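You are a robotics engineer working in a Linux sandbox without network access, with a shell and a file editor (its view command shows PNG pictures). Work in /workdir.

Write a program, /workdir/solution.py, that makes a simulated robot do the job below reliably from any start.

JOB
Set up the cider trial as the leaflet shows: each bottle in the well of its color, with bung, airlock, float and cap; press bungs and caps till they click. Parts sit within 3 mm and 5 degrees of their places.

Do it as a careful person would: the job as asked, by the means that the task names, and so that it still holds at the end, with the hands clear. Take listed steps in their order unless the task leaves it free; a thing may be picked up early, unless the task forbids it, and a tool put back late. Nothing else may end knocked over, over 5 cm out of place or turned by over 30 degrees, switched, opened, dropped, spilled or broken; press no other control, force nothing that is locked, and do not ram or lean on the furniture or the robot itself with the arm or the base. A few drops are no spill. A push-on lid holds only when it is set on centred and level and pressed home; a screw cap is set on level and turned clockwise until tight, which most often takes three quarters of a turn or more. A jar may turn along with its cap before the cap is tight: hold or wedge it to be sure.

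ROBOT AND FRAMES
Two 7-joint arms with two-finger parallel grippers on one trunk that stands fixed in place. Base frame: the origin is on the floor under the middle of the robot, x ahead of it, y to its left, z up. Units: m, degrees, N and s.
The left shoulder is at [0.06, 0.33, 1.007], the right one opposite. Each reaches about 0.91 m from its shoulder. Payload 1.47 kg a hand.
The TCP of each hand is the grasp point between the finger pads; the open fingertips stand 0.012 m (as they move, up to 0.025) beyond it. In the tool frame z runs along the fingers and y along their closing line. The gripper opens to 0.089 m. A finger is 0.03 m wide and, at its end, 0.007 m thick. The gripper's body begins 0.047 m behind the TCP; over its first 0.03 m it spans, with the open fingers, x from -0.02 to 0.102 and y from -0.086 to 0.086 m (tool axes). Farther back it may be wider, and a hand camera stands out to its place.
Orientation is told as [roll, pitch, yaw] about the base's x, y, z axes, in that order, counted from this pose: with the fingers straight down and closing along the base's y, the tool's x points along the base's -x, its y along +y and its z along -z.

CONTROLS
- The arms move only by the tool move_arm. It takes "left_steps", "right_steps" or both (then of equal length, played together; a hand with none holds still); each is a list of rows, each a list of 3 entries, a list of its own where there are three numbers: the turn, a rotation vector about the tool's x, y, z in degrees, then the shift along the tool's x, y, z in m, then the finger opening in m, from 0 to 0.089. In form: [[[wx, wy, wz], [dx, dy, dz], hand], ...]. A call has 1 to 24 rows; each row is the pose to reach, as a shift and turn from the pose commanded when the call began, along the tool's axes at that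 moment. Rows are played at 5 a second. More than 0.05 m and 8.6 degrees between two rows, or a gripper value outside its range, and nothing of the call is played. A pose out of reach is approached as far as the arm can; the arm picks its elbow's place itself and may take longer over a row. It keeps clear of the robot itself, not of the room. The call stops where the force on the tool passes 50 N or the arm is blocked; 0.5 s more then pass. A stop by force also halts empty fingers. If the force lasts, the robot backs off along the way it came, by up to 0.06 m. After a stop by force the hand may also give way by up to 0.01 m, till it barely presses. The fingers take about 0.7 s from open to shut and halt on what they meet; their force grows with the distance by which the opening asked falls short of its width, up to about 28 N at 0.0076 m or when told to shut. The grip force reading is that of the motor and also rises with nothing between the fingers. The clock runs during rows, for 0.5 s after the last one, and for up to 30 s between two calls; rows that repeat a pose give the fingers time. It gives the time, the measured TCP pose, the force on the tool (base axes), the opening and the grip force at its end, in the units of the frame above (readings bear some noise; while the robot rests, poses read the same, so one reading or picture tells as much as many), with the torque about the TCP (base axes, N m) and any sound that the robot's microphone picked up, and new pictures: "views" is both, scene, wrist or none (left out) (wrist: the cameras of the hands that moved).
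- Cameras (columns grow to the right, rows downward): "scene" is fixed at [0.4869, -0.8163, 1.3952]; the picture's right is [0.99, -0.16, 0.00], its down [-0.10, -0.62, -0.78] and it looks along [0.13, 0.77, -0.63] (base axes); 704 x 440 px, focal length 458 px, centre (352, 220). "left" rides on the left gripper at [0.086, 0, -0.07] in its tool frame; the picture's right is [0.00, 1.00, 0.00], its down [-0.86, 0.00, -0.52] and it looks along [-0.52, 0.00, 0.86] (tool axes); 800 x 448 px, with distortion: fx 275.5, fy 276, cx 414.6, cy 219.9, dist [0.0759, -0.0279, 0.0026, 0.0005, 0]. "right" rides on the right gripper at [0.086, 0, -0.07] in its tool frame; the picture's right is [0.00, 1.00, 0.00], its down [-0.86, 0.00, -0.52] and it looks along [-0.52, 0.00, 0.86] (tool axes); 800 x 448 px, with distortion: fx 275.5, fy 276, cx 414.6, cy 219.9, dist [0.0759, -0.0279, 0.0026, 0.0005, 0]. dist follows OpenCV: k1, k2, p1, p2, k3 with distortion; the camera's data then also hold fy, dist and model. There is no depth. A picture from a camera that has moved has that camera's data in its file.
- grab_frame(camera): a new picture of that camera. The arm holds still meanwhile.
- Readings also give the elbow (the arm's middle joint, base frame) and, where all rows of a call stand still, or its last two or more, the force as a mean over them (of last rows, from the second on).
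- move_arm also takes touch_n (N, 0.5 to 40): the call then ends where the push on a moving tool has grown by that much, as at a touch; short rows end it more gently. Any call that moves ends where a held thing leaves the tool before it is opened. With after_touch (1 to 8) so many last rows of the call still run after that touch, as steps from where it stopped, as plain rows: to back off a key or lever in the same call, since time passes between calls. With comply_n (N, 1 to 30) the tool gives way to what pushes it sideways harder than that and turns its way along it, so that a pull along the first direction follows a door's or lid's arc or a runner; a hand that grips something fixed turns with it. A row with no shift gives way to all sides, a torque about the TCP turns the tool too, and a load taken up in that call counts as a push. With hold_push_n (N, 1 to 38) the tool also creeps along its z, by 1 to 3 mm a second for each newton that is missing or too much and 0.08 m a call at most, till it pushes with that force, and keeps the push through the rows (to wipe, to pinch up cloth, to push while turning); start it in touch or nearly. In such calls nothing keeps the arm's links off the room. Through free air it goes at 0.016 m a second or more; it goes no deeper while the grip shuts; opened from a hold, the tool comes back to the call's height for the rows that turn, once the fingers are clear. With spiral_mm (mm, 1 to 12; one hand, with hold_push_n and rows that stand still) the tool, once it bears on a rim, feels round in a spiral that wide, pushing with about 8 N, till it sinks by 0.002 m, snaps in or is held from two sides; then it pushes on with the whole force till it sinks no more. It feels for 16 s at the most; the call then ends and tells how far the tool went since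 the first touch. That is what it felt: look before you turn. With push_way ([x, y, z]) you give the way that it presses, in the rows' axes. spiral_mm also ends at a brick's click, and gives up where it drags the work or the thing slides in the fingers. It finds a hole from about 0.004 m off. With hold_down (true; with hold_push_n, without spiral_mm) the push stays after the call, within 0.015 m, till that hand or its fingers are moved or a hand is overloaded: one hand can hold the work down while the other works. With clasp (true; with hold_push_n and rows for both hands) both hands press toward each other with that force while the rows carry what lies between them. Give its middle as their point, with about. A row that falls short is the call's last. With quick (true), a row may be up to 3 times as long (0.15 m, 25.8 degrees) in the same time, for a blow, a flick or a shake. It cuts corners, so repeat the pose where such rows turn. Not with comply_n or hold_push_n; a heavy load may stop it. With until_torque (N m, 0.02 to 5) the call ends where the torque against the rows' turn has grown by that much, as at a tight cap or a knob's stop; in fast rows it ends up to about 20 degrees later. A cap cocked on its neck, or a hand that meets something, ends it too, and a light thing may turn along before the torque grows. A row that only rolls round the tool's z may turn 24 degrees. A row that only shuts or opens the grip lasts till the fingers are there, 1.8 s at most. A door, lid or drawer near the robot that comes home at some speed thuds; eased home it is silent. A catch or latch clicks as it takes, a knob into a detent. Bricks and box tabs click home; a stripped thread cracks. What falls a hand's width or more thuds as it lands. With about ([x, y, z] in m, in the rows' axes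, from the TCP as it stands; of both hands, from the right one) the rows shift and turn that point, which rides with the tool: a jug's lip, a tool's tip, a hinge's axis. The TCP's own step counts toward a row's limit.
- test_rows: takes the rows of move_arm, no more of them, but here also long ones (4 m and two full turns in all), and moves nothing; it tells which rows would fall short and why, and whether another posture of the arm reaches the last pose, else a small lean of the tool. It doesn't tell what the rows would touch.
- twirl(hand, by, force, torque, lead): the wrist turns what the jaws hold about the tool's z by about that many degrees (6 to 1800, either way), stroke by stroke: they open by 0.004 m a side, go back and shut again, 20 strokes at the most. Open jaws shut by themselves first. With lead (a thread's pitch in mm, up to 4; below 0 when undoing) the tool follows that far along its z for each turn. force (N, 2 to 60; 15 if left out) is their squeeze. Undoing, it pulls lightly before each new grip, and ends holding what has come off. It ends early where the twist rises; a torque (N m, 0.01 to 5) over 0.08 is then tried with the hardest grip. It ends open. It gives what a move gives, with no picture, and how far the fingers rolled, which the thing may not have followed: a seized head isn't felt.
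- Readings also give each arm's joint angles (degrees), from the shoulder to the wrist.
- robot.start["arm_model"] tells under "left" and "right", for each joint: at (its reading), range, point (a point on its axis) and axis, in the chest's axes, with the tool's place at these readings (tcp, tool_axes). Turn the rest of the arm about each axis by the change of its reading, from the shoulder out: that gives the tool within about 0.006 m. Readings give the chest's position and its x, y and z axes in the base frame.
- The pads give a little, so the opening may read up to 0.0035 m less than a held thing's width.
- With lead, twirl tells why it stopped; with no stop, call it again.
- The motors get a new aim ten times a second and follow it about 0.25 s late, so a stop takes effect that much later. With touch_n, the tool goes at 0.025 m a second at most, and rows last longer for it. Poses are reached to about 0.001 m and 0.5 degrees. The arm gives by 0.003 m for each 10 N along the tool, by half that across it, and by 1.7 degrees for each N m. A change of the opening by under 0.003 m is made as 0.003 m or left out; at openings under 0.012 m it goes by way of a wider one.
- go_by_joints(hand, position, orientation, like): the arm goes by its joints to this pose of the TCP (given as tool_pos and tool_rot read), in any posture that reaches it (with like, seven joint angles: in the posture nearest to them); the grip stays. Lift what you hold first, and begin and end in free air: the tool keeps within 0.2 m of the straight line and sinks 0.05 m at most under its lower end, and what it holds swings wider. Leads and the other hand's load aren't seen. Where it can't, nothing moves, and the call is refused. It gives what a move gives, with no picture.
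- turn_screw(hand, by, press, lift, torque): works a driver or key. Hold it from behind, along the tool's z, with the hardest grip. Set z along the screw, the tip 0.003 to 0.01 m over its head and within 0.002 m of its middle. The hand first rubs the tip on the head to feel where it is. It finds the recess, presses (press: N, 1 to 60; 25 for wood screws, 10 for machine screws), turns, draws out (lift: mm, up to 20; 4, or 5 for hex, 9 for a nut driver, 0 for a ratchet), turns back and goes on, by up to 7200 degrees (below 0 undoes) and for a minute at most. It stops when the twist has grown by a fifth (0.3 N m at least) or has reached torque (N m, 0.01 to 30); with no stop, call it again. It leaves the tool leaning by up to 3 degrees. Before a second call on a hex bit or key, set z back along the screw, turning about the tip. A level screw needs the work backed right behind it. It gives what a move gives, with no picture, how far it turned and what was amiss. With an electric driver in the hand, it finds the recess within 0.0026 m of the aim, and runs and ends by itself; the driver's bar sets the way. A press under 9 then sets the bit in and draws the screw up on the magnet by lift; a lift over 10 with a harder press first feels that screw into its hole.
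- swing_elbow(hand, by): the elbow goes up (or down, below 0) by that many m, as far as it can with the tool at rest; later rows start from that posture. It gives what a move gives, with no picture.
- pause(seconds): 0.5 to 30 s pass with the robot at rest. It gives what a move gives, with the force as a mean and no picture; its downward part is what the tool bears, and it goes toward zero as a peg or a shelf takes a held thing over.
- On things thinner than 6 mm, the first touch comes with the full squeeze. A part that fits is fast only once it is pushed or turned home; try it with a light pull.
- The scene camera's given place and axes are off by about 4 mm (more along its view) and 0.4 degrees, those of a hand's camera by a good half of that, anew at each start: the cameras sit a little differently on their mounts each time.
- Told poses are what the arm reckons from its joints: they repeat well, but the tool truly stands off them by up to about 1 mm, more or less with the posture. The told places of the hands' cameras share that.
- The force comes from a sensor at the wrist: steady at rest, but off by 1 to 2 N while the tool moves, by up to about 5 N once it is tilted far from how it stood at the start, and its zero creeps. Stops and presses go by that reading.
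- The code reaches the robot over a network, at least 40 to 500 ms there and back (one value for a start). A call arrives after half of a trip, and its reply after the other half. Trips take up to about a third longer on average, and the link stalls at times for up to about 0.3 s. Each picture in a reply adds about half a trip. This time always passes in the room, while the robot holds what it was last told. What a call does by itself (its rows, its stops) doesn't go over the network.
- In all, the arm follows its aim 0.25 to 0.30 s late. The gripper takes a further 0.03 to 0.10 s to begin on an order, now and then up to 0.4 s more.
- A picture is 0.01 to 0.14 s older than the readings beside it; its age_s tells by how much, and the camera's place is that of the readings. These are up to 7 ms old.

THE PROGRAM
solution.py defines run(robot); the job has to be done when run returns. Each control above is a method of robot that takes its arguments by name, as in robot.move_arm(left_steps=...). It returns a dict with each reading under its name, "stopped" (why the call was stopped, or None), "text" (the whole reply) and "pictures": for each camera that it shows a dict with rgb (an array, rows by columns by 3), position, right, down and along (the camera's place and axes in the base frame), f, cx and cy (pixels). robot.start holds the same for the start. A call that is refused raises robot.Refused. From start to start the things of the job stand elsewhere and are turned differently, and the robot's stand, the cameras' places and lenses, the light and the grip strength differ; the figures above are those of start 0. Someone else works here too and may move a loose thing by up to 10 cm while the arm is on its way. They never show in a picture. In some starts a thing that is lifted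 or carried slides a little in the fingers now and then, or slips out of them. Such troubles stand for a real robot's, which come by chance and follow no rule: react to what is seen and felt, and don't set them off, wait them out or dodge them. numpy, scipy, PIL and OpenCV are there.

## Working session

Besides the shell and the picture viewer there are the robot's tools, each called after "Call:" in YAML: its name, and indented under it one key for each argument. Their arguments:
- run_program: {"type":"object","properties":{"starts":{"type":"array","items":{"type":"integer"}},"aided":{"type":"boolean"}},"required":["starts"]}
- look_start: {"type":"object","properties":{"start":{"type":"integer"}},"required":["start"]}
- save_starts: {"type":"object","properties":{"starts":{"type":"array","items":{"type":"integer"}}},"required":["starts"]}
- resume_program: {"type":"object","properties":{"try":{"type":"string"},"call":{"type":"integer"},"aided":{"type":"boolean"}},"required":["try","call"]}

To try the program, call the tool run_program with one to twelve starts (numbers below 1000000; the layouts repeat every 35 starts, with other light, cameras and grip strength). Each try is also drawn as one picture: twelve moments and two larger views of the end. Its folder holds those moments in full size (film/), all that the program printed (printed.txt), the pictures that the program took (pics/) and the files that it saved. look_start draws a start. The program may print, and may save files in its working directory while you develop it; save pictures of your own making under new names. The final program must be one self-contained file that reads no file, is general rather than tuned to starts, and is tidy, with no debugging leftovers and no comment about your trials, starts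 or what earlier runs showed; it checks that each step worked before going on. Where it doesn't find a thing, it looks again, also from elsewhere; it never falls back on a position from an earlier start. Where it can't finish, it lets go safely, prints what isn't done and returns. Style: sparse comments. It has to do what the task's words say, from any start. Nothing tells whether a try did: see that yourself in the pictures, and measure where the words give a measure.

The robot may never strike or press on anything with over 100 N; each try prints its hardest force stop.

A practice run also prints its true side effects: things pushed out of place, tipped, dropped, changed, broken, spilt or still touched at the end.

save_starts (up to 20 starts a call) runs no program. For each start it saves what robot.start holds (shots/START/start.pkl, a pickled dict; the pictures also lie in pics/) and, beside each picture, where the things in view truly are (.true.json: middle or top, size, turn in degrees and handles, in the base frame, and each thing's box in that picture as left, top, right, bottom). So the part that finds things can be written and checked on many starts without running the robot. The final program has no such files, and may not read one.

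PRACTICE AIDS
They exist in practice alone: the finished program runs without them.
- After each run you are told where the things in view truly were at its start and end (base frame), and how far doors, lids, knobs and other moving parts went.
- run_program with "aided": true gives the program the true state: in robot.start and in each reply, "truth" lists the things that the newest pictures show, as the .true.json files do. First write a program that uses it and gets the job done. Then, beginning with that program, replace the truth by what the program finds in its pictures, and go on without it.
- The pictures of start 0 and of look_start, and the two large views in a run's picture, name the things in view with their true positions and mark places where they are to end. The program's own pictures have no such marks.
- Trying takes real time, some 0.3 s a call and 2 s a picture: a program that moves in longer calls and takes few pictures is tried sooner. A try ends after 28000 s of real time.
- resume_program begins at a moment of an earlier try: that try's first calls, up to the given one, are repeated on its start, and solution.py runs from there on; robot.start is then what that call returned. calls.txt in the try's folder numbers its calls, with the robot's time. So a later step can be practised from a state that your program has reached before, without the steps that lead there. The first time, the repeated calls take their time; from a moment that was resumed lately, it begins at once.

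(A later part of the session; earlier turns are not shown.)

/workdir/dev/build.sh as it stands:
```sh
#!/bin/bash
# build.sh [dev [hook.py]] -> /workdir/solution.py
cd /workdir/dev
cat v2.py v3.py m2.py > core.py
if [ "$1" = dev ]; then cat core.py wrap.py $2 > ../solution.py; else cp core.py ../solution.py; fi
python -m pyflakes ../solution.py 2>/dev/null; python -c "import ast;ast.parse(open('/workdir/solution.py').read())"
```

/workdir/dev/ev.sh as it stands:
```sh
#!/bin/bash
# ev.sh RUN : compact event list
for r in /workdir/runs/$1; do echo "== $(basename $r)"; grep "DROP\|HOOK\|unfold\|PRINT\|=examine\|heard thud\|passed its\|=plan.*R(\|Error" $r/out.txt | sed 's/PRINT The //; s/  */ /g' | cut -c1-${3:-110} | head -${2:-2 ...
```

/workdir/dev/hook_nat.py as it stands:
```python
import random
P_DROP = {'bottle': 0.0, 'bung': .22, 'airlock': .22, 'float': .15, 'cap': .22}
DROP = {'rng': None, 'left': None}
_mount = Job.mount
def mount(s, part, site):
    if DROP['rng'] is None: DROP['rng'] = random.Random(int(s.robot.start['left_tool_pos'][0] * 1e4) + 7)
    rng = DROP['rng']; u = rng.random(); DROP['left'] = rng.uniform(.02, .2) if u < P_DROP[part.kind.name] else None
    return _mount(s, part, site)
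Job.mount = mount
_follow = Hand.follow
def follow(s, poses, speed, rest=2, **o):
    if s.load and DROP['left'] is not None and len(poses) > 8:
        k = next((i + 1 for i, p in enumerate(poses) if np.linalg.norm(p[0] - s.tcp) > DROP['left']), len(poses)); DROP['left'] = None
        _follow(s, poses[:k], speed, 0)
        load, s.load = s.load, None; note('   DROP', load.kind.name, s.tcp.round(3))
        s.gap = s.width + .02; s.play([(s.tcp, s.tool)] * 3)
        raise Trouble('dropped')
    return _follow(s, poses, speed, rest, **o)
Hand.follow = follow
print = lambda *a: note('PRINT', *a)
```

Call:
run_program:
  starts: [43,46,47,48]
  aided: true

```text
start 43: the program ran to its end; ended at 796 s after 421 calls; force stops 0; side effects: none; picture: runs/037_start43/film.png
truly, at the start (base frame, m): soapstone block middle [0.703, -0.024, 0.757], turned -93.0 degrees; red label bottle middle [0.659, 0.348, 0.815], turned -88.0 degrees; airlock middle [0.595, -0.28, 0.789], turned -90.0 degrees; airlock float middle [0.595, -0.345, 0.769], turned -90.0 degrees; yellow label bottle middle [0.749, 0.352, 0.815], turned -88.0 degrees; airlock middle [0.685, -0.28, 0.789], turned -90.0 degrees; airlock float middle [0.685, -0.345, 0.769], turned -90.0 degrees; green label bottle middle [0.569, 0.344, 0.815], turned -88.0 degrees; airlock middle [0.775, -0.28, 0.789], turned -90.0 degrees; airlock float middle [0.775, -0.345, 0.769], turned -90.0 degrees; rubber bung middle [0.573, 0.249, 0.762], turned -88.0 degrees; dust cap middle [0.595, -0.411, 0.754], turned -90.0 degrees; rubber bung middle [0.663, 0.253, 0.762], turned -88.0 degrees; dust cap middle [0.685, -0.411, 0.754], turned -90.0 degrees; rubber bung middle [0.753, 0.257, 0.762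], turned -88.0 degrees; dust cap middle [0.775, -0.411, 0.754], turned -90.0 degrees
truly, at the end (base frame, m): soapstone block middle [0.704, -0.024, 0.757], turned -93.0 degrees; red label bottle middle [0.708, 0.061, 0.816], turned -112.0 degrees; airlock middle [0.708, 0.061, 0.911], turned -65.0 degrees; airlock float middle [0.709, 0.063, 0.92], turned -53.0 degrees; yellow label bottle middle [0.703, -0.023, 0.816], turned -118.0 degrees; airlock middle [0.703, -0.023, 0.911], turned -69.0 degrees; airlock float middle [0.704, -0.024, 0.92], turned -62.0 degrees; green label bottle middle [0.699, -0.109, 0.816], turned -123.0 degrees; airlock middle [0.699, -0.108, 0.911], turned -75.0 degrees; airlock float middle [0.698, -0.108, 0.92], turned -68.0 degrees; rubber bung middle [0.699, -0.109, 0.882], turned -111.0 degrees; dust cap middle [0.708, 0.061, 0.949], turned -51.0 degrees; rubber bung middle [0.703, -0.023, 0.882], turned -108.0 degrees; dust cap middle [0.703, -0.023, 0.949], turned -57.0 degrees; rubber bung middle [0.708, 0.061, 0.882], turned -103.0 degrees; dust cap middle [0.699, -0.108, 0.949], turned -66.0 degrees

start 46: the program ran to its end; ended at 874 s after 415 calls; force stops 0; side effects: none; picture: runs/037_start46/film.png
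truly, at the start (base frame, m): soapstone block middle [0.761, 0.002, 0.757], turned -91.0 degrees; red label bottle middle [0.66, 0.359, 0.815], turned -81.0 degrees; airlock middle [0.595, -0.28, 0.789], turned -90.0 degrees; airlock float middle [0.595, -0.345, 0.769], turned -90.0 degrees; yellow label bottle middle [0.749, 0.373, 0.815], turned -81.0 degrees; airlock middle [0.685, -0.28, 0.789], turned -90.0 degrees; airlock float middle [0.685, -0.345, 0.769], turned -90.0 degrees; green label bottle middle [0.571, 0.345, 0.815], turned -81.0 degrees; airlock middle [0.775, -0.28, 0.789], turned -90.0 degrees; airlock float middle [0.775, -0.345, 0.769], turned -90.0 degrees; rubber bung middle [0.585, 0.251, 0.762], turned -81.0 degrees; dust cap middle [0.595, -0.411, 0.754], turned -90.0 degrees; rubber bung middle [0.674, 0.265, 0.762], turned -81.0 degrees; dust cap middle [0.685, -0.411, 0.754], turned -90.0 degrees; rubber bung middle [0.763, 0.279, 0.762], turned -81.0 degrees; dust cap middle [0.775, -0.411, 0.754], turned -90.0 degrees
truly, at the end (base frame, m): soapstone block middle [0.761, 0.002, 0.757], turned -91.0 degrees; red label bottle middle [0.763, 0.087, 0.816], turned -103.0 degrees; airlock middle [0.763, 0.087, 0.911], turned -64.0 degrees; airlock float middle [0.762, 0.088, 0.92], turned -55.0 degrees; yellow label bottle middle [0.762, 0.002, 0.816], turned -109.0 degrees; airlock middle [0.761, 0.003, 0.912], turned -70.0 degrees; airlock float middle [0.761, 0.004, 0.92], turned -65.0 degrees; green label bottle middle [0.76, -0.082, 0.816], turned -115.0 degrees; airlock middle [0.76, -0.082, 0.911], turned -75.0 degrees; airlock float middle [0.76, -0.083, 0.92], turned -69.0 degrees; rubber bung middle [0.76, -0.082,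 0.882], turned -104.0 degrees; dust cap middle [0.763, 0.087, 0.949], turned -50.0 degrees; rubber bung middle [0.762, 0.002, 0.882], turned -100.0 degrees; dust cap middle [0.761, 0.003, 0.949], turned -57.0 degrees; rubber bung middle [0.763, 0.087, 0.882], turned -96.0 degrees; dust cap middle [0.76, -0.082, 0.949], turned -61.0 degrees

start 47: the program ran to its end; ended at 773 s after 415 calls; force stops 0; side effects: none; picture: runs/037_start47/film.png
truly, at the start (base frame, m): soapstone block middle [0.738, -0.068, 0.757], turned -120.0 degrees; red label bottle middle [0.685, 0.334, 0.815], turned -89.0 degrees; airlock middle [0.595, -0.28, 0.789], turned -90.0 degrees; airlock float middle [0.595, -0.345, 0.769], turned -90.0 degrees; yellow label bottle middle [0.775, 0.336, 0.815], turned -89.0 degrees; airlock middle [0.685, -0.28, 0.789], turned -90.0 degrees; airlock float middle [0.685, -0.345, 0.769], turned -90.0 degrees; green label bottle middle [0.595, 0.332, 0.815], turned -89.0 degrees; airlock middle [0.775, -0.28, 0.789], turned -90.0 degrees; airlock float middle [0.775, -0.345, 0.769], turned -90.0 degrees; rubber bung middle [0.597, 0.237, 0.762], turned -89.0 degrees; dust cap middle [0.595, -0.411, 0.754], turned -90.0 degrees; rubber bung middle [0.687, 0.239, 0.762], turned -89.0 degrees; dust cap middle [0.685, -0.411, 0.754], turned -90.0 degrees; rubber bung middle [0.777, 0.241, 0.762], turned -89.0 degrees; dust cap middle [0.775, -0.411, 0.754], turned -90.0 degrees
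truly, at the end (base frame, m): soapstone block middle [0.738, -0.068, 0.757], turned -120.0 degrees; red label bottle middle [0.78, 0.005, 0.816], turned -113.0 degrees; airlock middle [0.78, 0.005, 0.911], turned -70.0 degrees; airlock float middle [0.78, 0.004, 0.92], turned -72.0 degrees; yellow label bottle middle [0.738, -0.067, 0.816], turned -121.0 degrees; airlock middle [0.738, -0.067, 0.912], turned -73.0 degrees; airlock float middle [0.738, -0.068, 0.92], turned -77.0 degrees; green label bottle middle [0.695, -0.142, 0.816], turned -126.0 degrees; airlock middle [0.695, -0.142, 0.911], turned -77.0 degrees; airlock float middle [0.694, -0.142, 0.92], turned -71.0 degrees; rubber bung middle [0.695, -0.142, 0.882], turned -114.0 degrees; dust cap middle [0.78, 0.005, 0.949], turned -55.0 degrees; rubber bung middle [0.738, -0.067, 0.882], turned -110.0 degrees; dust cap middle [0.738, -0.067, 0.949], turned -61.0 degrees; rubber bung middle [0.78, 0.005, 0.882], turned -104.0 degrees; dust cap middle [0.695, -0.142, 0.949], turned -66.0 degrees

start 48: the program ran to its end; ended at 841 s after 431 calls; force stops 0; side effects: none; picture: runs/037_start48/film.png
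truly, at the start (base frame, m): soapstone block middle [0.726, -0.053, 0.757], turned -82.0 degrees; red label bottle middle [0.684, 0.336, 0.815], turned -87.0 degrees; airlock middle [0.588, -0.298, 0.789], turned -92.0 degrees; airlock float middle [0.586, -0.363, 0.769], turned -92.0 degrees; yellow label bottle middle [0.774, 0.34, 0.815], turned -87.0 degrees; airlock middle [0.678, -0.301, 0.789], turned -92.0 degrees; airlock float middle [0.676, -0.366, 0.769], turned -92.0 degrees; green label bottle middle [0.594, 0.332, 0.815], turned -87.0 degrees; airlock middle [0.768, -0.304, 0.789], turned -92.0 degrees; airlock float middle [0.766, -0.369, 0.769], turned -92.0 degrees; rubber bung middle [0.598, 0.237, 0.762], turned -87.0 degrees; dust cap middle [0.584, -0.429, 0.754], turned -92.0 degrees; rubber bung middle [0.688, 0.241, 0.762], turned -87.0 degrees; dust cap middle [0.674, -0.432, 0.754], turned -92.0 degrees; rubber bung middle [0.778, 0.245, 0.762], turned -87.0 degrees; dust cap middle [0.764, -0.435, 0.754], turned -92.0 degrees
truly, at the end (base frame, m): soapstone block middle [0.726, -0.053, 0.757], turned -82.0 degrees; red label bottle middle [0.715, 0.03, 0.816], turned -112.0 degrees; airlock middle [0.715, 0.03, 0.911], turned -66.0 degrees; airlock float middle [0.714, 0.029, 0.92], turned -59.0 degrees; yellow label bottle middle [0.726, -0.053, 0.816], turned -119.0 degrees; airlock middle [0.726, -0.053, 0.912], turned -72.0 degrees; airlock float middle [0.727, -0.051, 0.92], turned -62.0 degrees; green label bottle middle [0.737, -0.137, 0.816], turned -122.0 degrees; airlock middle [0.737, -0.138, 0.911], turned -78.0 degrees; airlock float middle [0.737, -0.138, 0.92], turned -71.0 degrees; rubber bung middle [0.737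, -0.137, 0.882], turned -111.0 degrees; dust cap middle [0.715, 0.03, 0.949], turned -52.0 degrees; rubber bung middle [0.726, -0.053, 0.882], turned -109.0 degrees; dust cap middle [0.726, -0.053, 0.949], turned -57.0 degrees; rubber bung middle [0.715, 0.03, 0.882], turned -104.0 degrees; dust cap middle [0.737, -0.138, 0.949], turned -66.0 degrees
```

```bash
cd /workdir/dev; ./build.sh; cp ../solution.py final_037.py; cp final_031.py ../solution.py; for s in 43 46 47 48; do echo "== $s $(grep -c SLIDE ../runs/037_start$s/out.txt) slides"; grep "PRINT\|heard thud\|passed its\|=seated False" ../runs/037_start$s/out.txt | cut -c1-100; grep "=find_held" ../runs/037_start$s/out.txt | sed 's/.*(\([a-z]*\)\[[^]]*\]/\1/; s/  */ /g' | tr '\n' ' ' | cut -c1-500; echo; done; cat hook_drop.py | head -20
```

```text
== 43 11 slides
bottle 0.983) bottle 0.976) bottle 0.975) bung 1.000) bung 1.000) bung 0.921) airlock[-0.01 -0.01 1. ] 0.894) airlock 0.910) airlock[-0.02 0. 1. ] 0.804) float 0.928) float 0.946) float 0.955) cap 0.975) cap 1.000) cap 0.987) 

== 46 10 slides
bottle 0.821) cpu 3s bottle 0.974) bottle 0.911) bung 0.946) bung 0.983) bung 0.991) airlock 0.821) airlock 0.866) airlock 0.875) float 0.940) float 0.900) float 0.930) cap 0.916) cap 1.000) cap 0.976) 

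== 47 10 slides
bottle 0.976) bottle 0.983) bottle 0.975) bung 1.000) bung 0.984) bung 0.867) airlock[-0.02 -0. 1. ] 0.944) airlock 0.933) airlock 0.911) float 0.880) float 0.934) float 0.893) cap 0.974) cap 1.000) cap 1.000) 

== 48 11 slides
bottle 0.895) bottle 0.951) bottle 0.958) bung 0.985) bung 0.983) bung 0.997) airlock[-0.01 -0.01 1. ] 0.919) airlock 0.910) airlock[-0.02 -0.01 1. ] 0.883) float[0.02 0.01 1. ] 0.965) float 0.955) float 0.982) cap 1.000) cap 1.000) cap 0.975) 

import random
P_DROP = {'bottle': 0.0, 'bung': .0, 'airlock': .25, 'float': .25, 'cap': .2}
P_TUMBLE = {'bottle': 0.0, 'bung': .3, 'airlock': .3, 'float': .5, 'cap': .6}
DROP = {'rng': None, 'left': None}
SEED = 1
_mount = Job.mount
def tumble(s, part, site):
    rng = DROP['rng']; near, _ = s.surroundings(part, site)
    hand = min(s.hands, key=lambda h: apart(h.shoulder, part.top))
    G = [g for _, g in s.grasps(hand, part, near[:1]) if g.tilt == (30 if part.kind is AIRLOCK else 60)]
    if not G or not s.pick(hand, part, G[0]): return
    ways = [(spot, aim(hand.radial(spot) + off, -42)) for spot in s.free_spots(part) for off in range(-100, 101, 20)]
    ways = [(p + .065 * UP, t) for p, t in ways if hand.reaches(p + .06 * UP, t, .08) and overlap(near[0], hand_points(.06), p + .05 * UP, t) < 0]
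    s.travel(hand, *rng.choice(ways)); note('   DROP tumble', part.kind.name, hand.tcp.round(3))
    hand.let_go(hand.width + .02); hand.go(hand.tcp + .04 * UP)
def mount(s, part, site):
    if DROP['rng'] is None: DROP['rng'] = random.Random(int(s.robot.start['left_tool_pos'][0] * 1e4) + SEED)
    rng = DROP['rng']; u = rng.random(); n = part.kind.name; DROP['left'] = None
    if part in s.loose and part.axis[2] > .99:
        if u < P_DROP[n]: DROP['left'] = rng.uniform(.02, .2)
```

```bash
cd /workdir/dev; sed "s/'bottle': 0.0/'bottle': 0.35/; s/rng.uniform(.02, .2) if/rng.uniform(.02, .08 if part.kind is BOTTLE else .16) if/; s/.22/.17/g" hook_nat.py > hook_nat2.py; cat hook_nat2.py | head -9; ./build.sh dev hook_nat2.py
```

```text
import random
P_DROP = {'bottle': 0.35, 'bung': .17, 'airlock': .17, 'float': .15, 'cap': .17}
DROP = {'rng': None, 'left': None}
_mount = Job.mount
def mount(s, part, site):
    if DROP['rng'] is None: DROP['rng'] = random.Random(int(s.robot.start['left_tool_pos'][0] * 1e4) + 7)
    rng = DROP['rng']; u = rng.random(); DROP['left'] = rng.uniform(.02, .08 if part.kind is BOTTLE else .16) if u < P_DROP[part.kind.name] else None
    return _mount(s, part, site)
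Job.mount = mount
```

Call:
run_program:
  starts: [49,50,51,52,53,54,55,56]
  aided: true

```text
start 49: the program ran to its end; ended at 767 s after 413 calls; force stops 0; side effects: none; picture: runs/038_start49/film.png
truly, at the start (base frame, m): soapstone block middle [0.744, 0.009, 0.757], turned -93.0 degrees; red label bottle middle [0.674, 0.339, 0.815], turned -98.0 degrees; airlock middle [0.591, -0.292, 0.789], turned -93.0 degrees; airlock float middle [0.588, -0.357, 0.769], turned -93.0 degrees; yellow label bottle middle [0.763, 0.327, 0.815], turned -98.0 degrees; airlock middle [0.681, -0.297, 0.789], turned -93.0 degrees; airlock float middle [0.677, -0.362, 0.769], turned -93.0 degrees; green label bottle middle [0.585, 0.351, 0.815], turned -98.0 degrees; airlock middle [0.771, -0.301, 0.789], turned -93.0 degrees; airlock float middle [0.767, -0.366, 0.769], turned -93.0 degrees; rubber bung middle [0.572, 0.257, 0.762], turned -98.0 degrees; dust cap middle [0.584, -0.423, 0.754], turned -93.0 degrees; rubber bung middle [0.661, 0.245, 0.762], turned -98.0 degrees; dust cap middle [0.674, -0.427, 0.754], turned -93.0 degrees; rubber bung middle [0.75, 0.232, 0.762], turned -98.0 degrees; dust cap middle [0.764, -0.432, 0.754], turned -93.0 degrees
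truly, at the end (base frame, m): soapstone block middle [0.744, 0.009, 0.757], turned -93.0 degrees; red label bottle middle [0.748, 0.094, 0.816], turned -118.0 degrees; airlock middle [0.748, 0.094, 0.911], turned -65.0 degrees; airlock float middle [0.748, 0.094, 0.92], turned -58.0 degrees; yellow label bottle middle [0.744, 0.009, 0.816], turned -123.0 degrees; airlock middle [0.744, 0.009, 0.911], turned -74.0 degrees; airlock float middle [0.743, 0.009, 0.92], turned -64.0 degrees; green label bottle middle [0.739, -0.076, 0.816], turned -131.0 degrees; airlock middle [0.739, -0.076, 0.911], turned -75.0 degrees; airlock float middle [0.74, -0.075, 0.92], turned -70.0 degrees; rubber bung middle [0.739, -0.076, 0.882], turned -120.0 degrees; dust cap middle [0.748, 0.094, 0.949], turned -49.0 degrees; rubber bung middle [0.744, 0.009, 0.882], turned -115.0 degrees; dust cap middle [0.744, 0.009, 0.949], turned -57.0 degrees; rubber bung middle [0.748, 0.094, 0.882], turned -102.0 degrees; dust cap middle [0.739, -0.076, 0.949], turned -62.0 degrees

start 50: the program ran to its end; ended at 1154 s after 473 calls; force stops 0; side effects: none; picture: runs/038_start50/film.png
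truly, at the start (base frame, m): soapstone block middle [0.746, -0.082, 0.757], turned -82.0 degrees; red label bottle middle [0.684, 0.33, 0.815], turned -87.0 degrees; airlock middle [0.59, -0.285, 0.789], turned -91.0 degrees; airlock float middle [0.589, -0.35, 0.769], turned -91.0 degrees; yellow label bottle middle [0.774, 0.335, 0.815], turned -87.0 degrees; airlock middle [0.68, -0.286, 0.789], turned -91.0 degrees; airlock float middle [0.679, -0.351, 0.769], turned -91.0 degrees; green label bottle middle [0.594, 0.325, 0.815], turned -87.0 degrees; airlock middle [0.77, -0.287, 0.789], turned -91.0 degrees; airlock float middle [0.769, -0.352, 0.769], turned -91.0 degrees; rubber bung middle [0.6, 0.23, 0.762], turned -87.0 degrees; dust cap middle [0.588, -0.416, 0.754], turned -91.0 degrees; rubber bung middle [0.69, 0.235, 0.762], turned -87.0 degrees; dust cap middle [0.678, -0.417, 0.754], turned -91.0 degrees; rubber bung middle [0.779, 0.24, 0.762], turned -87.0 degrees; dust cap middle [0.768, -0.418, 0.754], turned -91.0 degrees
truly, at the end (base frame, m): soapstone block middle [0.747, -0.082, 0.757], turned -82.0 degrees; red label bottle middle [0.736, 0.002, 0.816], turned -111.0 degrees; airlock middle [0.736, 0.002, 0.911], turned -70.0 degrees; airlock float middle [0.735, 0.003, 0.92], turned -59.0 degrees; yellow label bottle middle [0.747, -0.082, 0.816], turned -118.0 degrees; airlock middle [0.747, -0.082, 0.912], turned -75.0 degrees; airlock float middle [0.747, -0.083, 0.92], turned -71.0 degrees; green label bottle middle [0.758, -0.165, 0.816], turned -123.0 degrees; airlock middle [0.755, -0.234, 0.785], turned -161.0 degrees; airlock float middle [0.769, -0.352, 0.769], turned -91.0 degrees; rubber bung middle [0.758, -0.165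, 0.882], turned -121.0 degrees; dust cap middle [0.736, 0.002, 0.949], turned -51.0 degrees; rubber bung middle [0.747, -0.082, 0.882], turned -109.0 degrees; dust cap middle [0.747, -0.083, 0.949], turned -59.0 degrees; rubber bung middle [0.736, 0.002, 0.882], turned -104.0 degrees; dust cap middle [0.768, -0.418, 0.754], turned -91.0 degrees

start 51: the program ran to its end; ended at 1299 s after 566 calls; force stops 0; side effects: none; picture: runs/038_start51/film.png
truly, at the start (base frame, m): soapstone block middle [0.706, 0.024, 0.757], turned -105.0 degrees; red label bottle middle [0.688, 0.368, 0.815], turned -92.0 degrees; airlock middle [0.595, -0.28, 0.789], turned -90.0 degrees; airlock float middle [0.595, -0.345, 0.769], turned -90.0 degrees; yellow label bottle middle [0.778, 0.365, 0.815], turned -92.0 degrees; airlock middle [0.685, -0.28, 0.789], turned -90.0 degrees; airlock float middle [0.685, -0.345, 0.769], turned -90.0 degrees; green label bottle middle [0.598, 0.372, 0.815], turned -92.0 degrees; airlock middle [0.775, -0.28, 0.789], turned -90.0 degrees; airlock float middle [0.775, -0.345, 0.769], turned -90.0 degrees; rubber bung middle [0.594, 0.277, 0.762], turned -92.0 degrees; dust cap middle [0.595, -0.411, 0.754], turned -90.0 degrees; rubber bung middle [0.684, 0.273, 0.762], turned -92.0 degrees; dust cap middle [0.685, -0.411, 0.754], turned -90.0 degrees; rubber bung middle [0.774, 0.27, 0.762], turned -92.0 degrees; dust cap middle [0.775, -0.411, 0.754], turned -90.0 degrees
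truly, at the end (base frame, m): soapstone block middle [0.706, 0.024, 0.757], turned -105.0 degrees; red label bottle middle [0.729, 0.105, 0.816], turned -114.0 degrees; airlock middle [0.729, 0.105, 0.911], turned -67.0 degrees; yellow label bottle middle [0.705, 0.024, 0.816], turned -119.0 degrees; airlock middle [0.706, 0.023, 0.912], turned -65.0 degrees; airlock float middle [0.705, 0.023, 0.92], turned -50.0 degrees; green label bottle middle [0.683, -0.057, 0.816], turned -132.0 degrees; airlock middle [0.683, -0.057, 0.911], turned -71.0 degrees; airlock float middle [0.684, -0.057, 0.92], turned -68.0 degrees; rubber bung middle [0.683, -0.057, 0.882], turned 58.0 degrees; dust cap middle [0.729, 0.105, 0.949], turned -67.0 degrees; rubber bung middle [0.705, 0.024, 0.882], turned -109.0 degrees; dust cap middle [0.706, 0.023, 0.949], turned -53.0 degrees; rubber bung middle [0.729, 0.105, 0.882], turned -104.0 degrees; dust cap middle [0.683, -0.057, 0.949], turned -58.0 degrees; airlock board middle [0.685, -0.345, 0.757], turned -90.0 degrees

start 52: the program ran to its end; ended at 983 s after 451 calls; force stops 1, the hardest at 51 N; side effects: none; picture: runs/038_start52/film.png
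truly, at the start (base frame, m): soapstone block middle [0.727, -0.036, 0.757], turned -92.0 degrees; red label bottle middle [0.671, 0.364, 0.815], turned -94.0 degrees; airlock middle [0.595, -0.28, 0.789], turned -90.0 degrees; airlock float middle [0.595, -0.345, 0.769], turned -90.0 degrees; yellow label bottle middle [0.761, 0.357, 0.815], turned -94.0 degrees; airlock middle [0.685, -0.28, 0.789], turned -90.0 degrees; airlock float middle [0.685, -0.345, 0.769], turned -90.0 degrees; green label bottle middle [0.582, 0.37, 0.815], turned -94.0 degrees; airlock middle [0.775, -0.28, 0.789], turned -90.0 degrees; airlock float middle [0.775, -0.345, 0.769], turned -90.0 degrees; rubber bung middle [0.574, 0.276, 0.762], turned -94.0 degrees; dust cap middle [0.595, -0.411, 0.754], turned -90.0 degrees; rubber bung middle [0.664, 0.269, 0.762], turned -94.0 degrees; dust cap middle [0.685, -0.411, 0.754], turned -90.0 degrees; rubber bung middle [0.754, 0.262, 0.762], turned -94.0 degrees; dust cap middle [0.775, -0.411, 0.754], turned -90.0 degrees
truly, at the end (base frame, m): soapstone block middle [0.728, -0.036, 0.757], turned -92.0 degrees; red label bottle middle [0.731, 0.048, 0.816], turned -124.0 degrees; airlock middle [0.731, 0.048, 0.911], turned -66.0 degrees; airlock float middle [0.731, 0.048, 0.92], turned -65.0 degrees; yellow label bottle middle [0.727, -0.037, 0.816], turned -125.0 degrees; airlock middle [0.727, -0.037, 0.911], turned -73.0 degrees; airlock float middle [0.729, -0.036, 0.92], turned -59.0 degrees; green label bottle middle [0.725, -0.121, 0.816], turned -134.0 degrees; airlock middle [0.725, -0.121, 0.912], turned -77.0 degrees; airlock float middle [0.726, -0.121, 0.92], turned -68.0 degrees; rubber bung middle [0.725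, -0.121, 0.882], turned -118.0 degrees; dust cap middle [0.731, 0.048, 0.949], turned -51.0 degrees; rubber bung middle [0.727, -0.037, 0.882], turned -116.0 degrees; dust cap middle [0.727, -0.037, 0.949], turned -59.0 degrees; rubber bung middle [0.731, 0.048, 0.882], turned -110.0 degrees; dust cap middle [0.725, -0.121, 0.949], turned -60.0 degrees

start 53: the program ran to its end; ended at 1096 s after 515 calls; force stops 0; side effects: none; picture: runs/038_start53/film.png
truly, at the start (base frame, m): soapstone block middle [0.71, -0.053, 0.757], turned -85.0 degrees; red label bottle middle [0.678, 0.34, 0.815], turned -101.0 degrees; airlock middle [0.595, -0.28, 0.789], turned -90.0 degrees; airlock float middle [0.595, -0.345, 0.769], turned -90.0 degrees; yellow label bottle middle [0.766, 0.322, 0.815], turned -101.0 degrees; airlock middle [0.685, -0.28, 0.789], turned -90.0 degrees; airlock float middle [0.685, -0.345, 0.769], turned -90.0 degrees; green label bottle middle [0.59, 0.358, 0.815], turned -101.0 degrees; airlock middle [0.775, -0.28, 0.789], turned -90.0 degrees; airlock float middle [0.775, -0.345, 0.769], turned -90.0 degrees; rubber bung middle [0.571, 0.265, 0.762], turned -101.0 degrees; dust cap middle [0.595, -0.411, 0.754], turned -90.0 degrees; rubber bung middle [0.659, 0.247, 0.762], turned -101.0 degrees; dust cap middle [0.685, -0.411, 0.754], turned -90.0 degrees; rubber bung middle [0.747, 0.229, 0.762], turned -101.0 degrees; dust cap middle [0.775, -0.411, 0.754], turned -90.0 degrees
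truly, at the end (base frame, m): soapstone block middle [0.71, -0.053, 0.757], turned -85.0 degrees; red label bottle middle [0.702, 0.032, 0.816], turned -129.0 degrees; airlock middle [0.702, 0.032, 0.911], turned -67.0 degrees; airlock float middle [0.702, 0.031, 0.92], turned -60.0 degrees; yellow label bottle middle [0.71, -0.053, 0.816], turned -133.0 degrees; airlock middle [0.71, -0.052, 0.912], turned -72.0 degrees; airlock float middle [0.709, -0.052, 0.92], turned -65.0 degrees; green label bottle middle [0.718, -0.138, 0.816], turned -140.0 degrees; airlock middle [0.718, -0.138, 0.911], turned -78.0 degrees; airlock float middle [0.719, -0.138, 0.92], turned -79.0 degrees; rubber bung middle [0.718, -0.138, 0.882], turned -133.0 degrees; dust cap middle [0.702, 0.032, 0.949], turned -51.0 degrees; rubber bung middle [0.71, -0.053, 0.882], turned -125.0 degrees; dust cap middle [0.71, -0.052, 0.949], turned -20.0 degrees; rubber bung middle [0.702, 0.032, 0.882], turned -117.0 degrees; dust cap middle [0.718, -0.138, 0.949], turned -67.0 degrees

start 54: the program ran to its end; ended at 961 s after 408 calls; force stops 0; side effects: none; picture: runs/038_start54/film.png
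truly, at the start (base frame, m): soapstone block middle [0.655, -0.048, 0.757], turned -108.0 degrees; red label bottle middle [0.702, 0.334, 0.815], turned -98.0 degrees; airlock middle [0.595, -0.28, 0.789], turned -90.0 degrees; airlock float middle [0.595, -0.345, 0.769], turned -90.0 degrees; yellow label bottle middle [0.791, 0.321, 0.815], turned -98.0 degrees; airlock middle [0.685, -0.28, 0.789], turned -90.0 degrees; airlock float middle [0.685, -0.345, 0.769], turned -90.0 degrees; green label bottle middle [0.613, 0.348, 0.815], turned -98.0 degrees; airlock middle [0.775, -0.28, 0.789], turned -90.0 degrees; airlock float middle [0.775, -0.345, 0.769], turned -90.0 degrees; rubber bung middle [0.599, 0.254, 0.762], turned -98.0 degrees; dust cap middle [0.595, -0.411, 0.754], turned -90.0 degrees; rubber bung middle [0.688, 0.24, 0.762], turned -98.0 degrees; dust cap middle [0.685, -0.411, 0.754], turned -90.0 degrees; rubber bung middle [0.777, 0.227, 0.762], turned -98.0 degrees; dust cap middle [0.775, -0.411, 0.754], turned -90.0 degrees
truly, at the end (base frame, m): soapstone block middle [0.655, -0.048, 0.757], turned -108.0 degrees; red label bottle middle [0.682, 0.033, 0.816], turned -127.0 degrees; airlock middle [0.682, 0.033, 0.911], turned -66.0 degrees; airlock float middle [0.607, -0.346, 0.761], turned 34.0 degrees; yellow label bottle middle [0.655, -0.049, 0.816], turned -131.0 degrees; airlock middle [0.655, -0.048, 0.912], turned -69.0 degrees; airlock float middle [0.685, -0.345, 0.769], turned -90.0 degrees; green label bottle middle [0.629, -0.129, 0.816], turned -138.0 degrees; airlock middle [0.629, -0.128, 0.912], turned 171.0 degrees; airlock float middle [0.775, -0.345, 0.769], turned -90.0 degrees; rubber bung middle [0.629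, -0.129, 0.882], turned -128.0 degrees; dust cap middle [0.595, -0.411, 0.754], turned -90.0 degrees; rubber bung middle [0.655, -0.049, 0.882], turned -122.0 degrees; dust cap middle [0.685, -0.411, 0.754], turned -90.0 degrees; rubber bung middle [0.682, 0.033, 0.882], turned -116.0 degrees; dust cap middle [0.775, -0.411, 0.754], turned -90.0 degrees

start 55: the program ran to its end; ended at 1005 s after 501 calls; force stops 0; side effects: none; picture: runs/038_start55/film.png
truly, at the start (base frame, m): soapstone block middle [0.689, -0.021, 0.757], turned -119.0 degrees; red label bottle middle [0.698, 0.335, 0.815], turned -90.0 degrees; airlock middle [0.595, -0.28, 0.789], turned -90.0 degrees; airlock float middle [0.595, -0.345, 0.769], turned -90.0 degrees; yellow label bottle middle [0.788, 0.336, 0.815], turned -90.0 degrees; airlock middle [0.685, -0.28, 0.789], turned -90.0 degrees; airlock float middle [0.685, -0.345, 0.769], turned -90.0 degrees; green label bottle middle [0.608, 0.335, 0.815], turned -90.0 degrees; airlock middle [0.775, -0.28, 0.789], turned -90.0 degrees; airlock float middle [0.775, -0.345, 0.769], turned -90.0 degrees; rubber bung middle [0.608, 0.24, 0.762], turned -90.0 degrees; dust cap middle [0.595, -0.411, 0.754], turned -90.0 degrees; rubber bung middle [0.698, 0.24, 0.762], turned -90.0 degrees; dust cap middle [0.685, -0.411, 0.754], turned -90.0 degrees; rubber bung middle [0.788, 0.241, 0.762], turned -90.0 degrees; dust cap middle [0.775, -0.411, 0.754], turned -90.0 degrees
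truly, at the end (base frame, m): soapstone block middle [0.689, -0.021, 0.757], turned -119.0 degrees; red label bottle middle [0.729, 0.053, 0.816], turned -112.0 degrees; airlock middle [0.729, 0.053, 0.911], turned -65.0 degrees; airlock float middle [0.728, 0.054, 0.92], turned -58.0 degrees; yellow label bottle middle [0.689, -0.02, 0.816], turned -119.0 degrees; airlock middle [0.689, -0.021, 0.912], turned -69.0 degrees; airlock float middle [0.69, -0.022, 0.92], turned -66.0 degrees; green label bottle middle [0.648, -0.096, 0.816], turned -126.0 degrees; airlock middle [0.648, -0.096, 0.911], turned -87.0 degrees; airlock float middle [0.646, -0.096, 0.92], turned -66.0 degrees; rubber bung middle [0.648, -0.096, 0.882], turned -115.0 degrees; dust cap middle [0.729, 0.053, 0.949], turned -51.0 degrees; rubber bung middle [0.689, -0.02, 0.882], turned -109.0 degrees; dust cap middle [0.689, -0.021, 0.949], turned -56.0 degrees; rubber bung middle [0.729, 0.053, 0.882], turned -106.0 degrees; dust cap middle [0.648, -0.096, 0.949], turned -62.0 degrees

start 56: the program ran to its end; ended at 1303 s after 677 calls; force stops 1, the hardest at 50 N; side effects: none; picture: runs/038_start56/film.png
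truly, at the start (base frame, m): soapstone block middle [0.693, 0.006, 0.757], turned -91.0 degrees; red label bottle middle [0.682, 0.37, 0.815], turned -91.0 degrees; airlock middle [0.59, -0.3, 0.789], turned -89.0 degrees; airlock float middle [0.591, -0.365, 0.769], turned -89.0 degrees; yellow label bottle middle [0.772, 0.37, 0.815], turned -91.0 degrees; airlock middle [0.68, -0.298, 0.789], turned -89.0 degrees; airlock float middle [0.681, -0.363, 0.769], turned -89.0 degrees; green label bottle middle [0.592, 0.371, 0.815], turned -91.0 degrees; airlock middle [0.77, -0.297, 0.789], turned -89.0 degrees; airlock float middle [0.771, -0.362, 0.769], turned -89.0 degrees; rubber bung middle [0.591, 0.276, 0.762], turned -91.0 degrees; dust cap middle [0.592, -0.431, 0.754], turned -89.0 degrees; rubber bung middle [0.681, 0.275, 0.762], turned -91.0 degrees; dust cap middle [0.682, -0.429, 0.754], turned -89.0 degrees; rubber bung middle [0.771, 0.275, 0.762], turned -91.0 degrees; dust cap middle [0.772, -0.428, 0.754], turned -89.0 degrees
truly, at the end (base frame, m): soapstone block middle [0.693, 0.006, 0.757], turned -91.0 degrees; red label bottle middle [0.696, 0.092, 0.816], turned -116.0 degrees; airlock middle [0.696, 0.092, 0.911], turned -58.0 degrees; airlock float middle [0.695, 0.093, 0.92], turned -148.0 degrees; yellow label bottle middle [0.694, 0.007, 0.816], turned -122.0 degrees; airlock middle [0.694, 0.006, 0.912], turned -69.0 degrees; airlock float middle [0.676, -0.154, 0.753], turned -66.0 degrees; green label bottle middle [0.692, -0.078, 0.816], turned -130.0 degrees; airlock middle [0.691, -0.079, 0.911], turned -71.0 degrees; airlock float middle [0.692, -0.079, 0.92], turned -68.0 degrees; rubber bung middle [0.692, -0.078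, 0.882], turned -118.0 degrees; dust cap middle [0.696, 0.092, 0.949], turned 51.0 degrees; rubber bung middle [0.694, 0.006, 0.882], turned -112.0 degrees; dust cap middle [0.691, -0.079, 0.949], turned -54.0 degrees; rubber bung middle [0.696, 0.092, 0.882], turned -105.0 degrees; dust cap middle [0.772, -0.428, 0.754], turned -89.0 degrees
```

```bash
cd /workdir/dev; cp final_031.py ../solution.py; ./ev.sh '038*' 16 120
```

```text
== 038_start49
 3.3 unfold left [ 33. -7. 8. 105. 1. 82. -139.] [ 3. -25. -14. 126. -0. 48. -11.]
 7.3 unfold right [-75. -19. 54. 120. 16. 72. 152.] [ 3. -24. -14. 126. -0. 48. -11.]
== 038_start50
 3.5 unfold left [ 33. -8. 8. 111. 1. 77. -140.] [ 3. -25. -14. 127. 0. 48. -11.]
 7.2 unfold right [ 73. -46. -40. 124. -28. 94. -139.] [ 4. -24. -14. 126. -0. 48. -11.]
 177.5 bottle: it slipped out of the fingers.
 198.4 =examine (bottle[0.683 0.3283 0.8831] 0.819)
 663.1 DROP airlock [ 0.729 -0.222 0.921]
 665.1 airlock: dropped.
 709.1 =examine (airlock[ 0.7348 -0.633 0.7665][ 0.78 0.63 -0.02] 0.019) cpu 9s
 737.0 =examine (airlock[ 0.7683 -0.2698 0.7932][ 0.33 -0.93 0.16] 0.964) cpu 8s
 737.0 airlock: no hand can get at it.
 768.4 =examine (airlock[ 0.7682 -0.2697 0.7931][ 0.33 -0.93 0.15] 0.946) cpu 7s
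 768.4 airlock: no hand can get at it.
 778.6 airlock: no hand can get at it.
 801.2 =examine (airlock[ 0.7684 -0.2699 0.7927][ 0.33 -0.93 0.15] 0.953) cpu 8s
 801.2 airlock: no hand can get at it.
 867.9 float: it is not where it was.
 890.2 =examine (float[ 0.6078 -0.3644 0.7899] 0.849) cpu 4s
== 038_start51
 3.7 unfold left [ 20. 2. 10. 103. -0. 75. -150.] [ 3. -24. -14. 126. 0. 48. -12.]
 7.2 unfold right [ 89. -46. -51. 114. -34. 98. -137.] [ 3. -25. -14. 126. -0. 48. -11.]
 58.5 DROP bottle [0.6 0.322 0.943]
 60.4 bottle: dropped.
 89.1 =examine (bottle[0.6079 0.339 0.8836] 0.762)
 229.4 bung: it is not where it was.
 251.3 =examine (bung[0.5523 0.2144 0.7405][-0. -0. -1.] 0.952) cpu 7s
 251.3 =plan (left G(17,60,w36) ([0.612 0.345 0.748] R(-61,-30)))
 291.9 =plan (left G(306,30,w36) ([0.612 0.345 0.748] R(2,-30)))
 603.5 DROP airlock [ 0.61 -0.207 0.879]
 605.4 airlock: dropped.
 626.5 =examine (airlock[ 0.6124 -0.2039 0.8206] 1.000) cpu 7s
 858.6 float: it is not where it was.
 879.4 =examine (float[ 0.7074 -0.3219 0.7901] 0.908)
 939.4 DROP cap [ 0.621 -0.255 0.822]
 941.1 cap: dropped.
== 038_start52
 3.5 unfold left [ 50. -15. -11. 116. -3. 79. -140.] [ 4. -24. -15. 126. -1. 48. -10.]
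 7.7 unfold right [-92. -27. 65. 108. 24. 85. 149.] [ 3. -25. -14. 126. 0. 48. -11.]
 206.8 DROP bung [0.601 0.184 0.811]
 208.5 bung: dropped.
 229.7 =examine (bung[0.6025 0.1841 0.7695] 1.000) cpu 7s
 341.8 DROP bung [0.666 0.235 0.813]
 343.4 bung: dropped.
 364.9 =examine (bung[0.6675 0.2353 0.7774] 0.988) cpu 7s
 521.7 stopped stopped in row 9 (left hand): the force on the tool passed its limit at 51 N (the readings
== 038_start53
 3.9 unfold left [ 27. -6. 2. 115. 0. 71. -151.] [ 3. -24. -14. 126. 0. 48. -11.]
 8.2 unfold right [-61. -39. 43. 126. 25. 85. 153.] [ 2. -24. -14. 126. 0. 48. -12.]
 112.5 bottle: it slipped out of the fingers.
 132.1 =examine (bottle[0.7644 0.3186 0.883 ] 0.723)
 196.2 DROP bottle [0.675 0.331 0.913]
 198.7 bottle: dropped.
 217.9 =examine (bottle[0.6769 0.3321 0.8833] 0.673)
 271.0 bung: it is not where it was.
 292.3 =examine (bung[0.6011 0.2595 0.7758] 0.989) cpu 6s
 846.6 DROP cap [ 0.603 -0.344 0.799]
 848.4 cap: dropped.
 867.5 =examine (cap[ 0.6041 -0.3503 0.7597] 1.000)
 944.5 DROP cap [ 0.677 -0.32 0.822]
 946.2 cap: dropped.
 965.8 =examine (cap[ 0.6749 -0.3208 0.7593] 0.850)
== 038_start54
 3.6 unfold left [ 27. -2. 5. 115. 0. 67. -148.] [ 3. -24. -14. 126. 0. 48. -11.]
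 7.2 unfold right [ 95. -64. -48. 114. -46. 112. -133.] [ 3. -24. -14. 126. -0. 48. -11.]
 113.2 DROP bottle [0.789 0.322 0.968]
 115.0 bottle: dropped.
 135.3 =examine (bottle[0.7893 0.3223 0.8831] 0.720)
 202.1 DROP bottle [0.692 0.304 0.923]
 203.8 bottle: dropped.
 224.0 =examine (bottle[0.6929 0.3044 0.8823] 0.689)
 648.8 DROP airlock [ 0.75 -0.267 0.88 ]
 650.6 airlock: dropped.
 672.6 =examine (airlock[ 0.761 -0.1655 0.7571][ 0.1 1. -0. ] 0.980) cpu 7s
 672.6 =plan (right G(84,30,w33) ([0.606 0.144 0.738] R(41,30)))
 842.0 DROP float [ 0.596 -0.321 0.852]
 844.0 float: dropped.
 875.3 =examine (float[ 0.6034 -0.3394 0.7594][-0.36 0.93 -0.02] 0.886)
 875.3 =plan (right G(291,45,w26) ([ 0.618 -0.348 0.746] R(-23,-30)))
== 038_start55
 3.6 unfold left [ 6. 7. 25. 105. -3. 68. -148.] [ 2. -24. -13. 126. -0. 48. -11.]
 7.8 unfold right [-55. -34. 40. 127. 21. 81. 156.] [ 2. -24. -13. 126. 0. 48. -11.]
 54.7 DROP bottle [0.605 0.302 0.924]
 56.3 bottle: dropped.
 73.3 =examine (bottle[0.6052 0.3021 0.8846] 0.736)
 134.5 DROP bottle [0.769 0.298 0.938]
 136.0 bottle: dropped.
 153.6 =examine (bottle[0.7706 0.2974 0.883 ] 0.824)
 396.1 bung: it is not where it was.
 415.7 =examine (bung[0.7707 0.3273 0.7764] 1.000) cpu 7s
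 434.9 DROP bung [0.741 0.248 0.81 ]
 436.6 bung: dropped.
 455.6 =examine (bung[0.7421 0.2485 0.7766] 1.000) cpu 6s
 638.8 DROP airlock [ 0.663 -0.181 0.882]
 640.5 airlock: dropped.
 673.5 =examine (airlock[ 0.667 -0.1786 0.8195] 0.901) cpu 8s
== 038_start56
 3.5 unfold left [ 29. -4. 2. 109. 0. 75. -149.] [ 3. -24. -14. 126. -0. 48. -11.]
 6.8 unfold right [ 85. -46. -50. 115. -33. 97. -139.] [ 4. -24. -15. 126. -1. 48. -11.]
 49.7 DROP bottle [0.595 0.339 0.939]
 51.1 bottle: dropped.
 66.7 =examine (bottle[0.5971 0.3397 0.8842] 0.770)
 118.9 DROP bottle [0.756 0.331 0.939]
 120.3 bottle: dropped.
 136.2 =examine (bottle[0.7576 0.3304 0.8834] 0.579)
 212.9 =examine (bottle[0.7577 0.3303 0.8838] 0.800)
 265.1 DROP bottle [0.673 0.322 0.939]
 266.9 bottle: dropped.
 282.4 =examine (bottle[0.6766 0.3229 0.884 ] 0.559)
 322.9 =examine (bottle[0.6767 0.3231 0.8839] 0.678)
 484.5 stopped stopped in row 3 (left hand): the force on the tool passed its limit at 50 N (the readings
 715.7 DROP float [ 0.606 -0.248 0.85 ]
 717.3 float: dropped.
```

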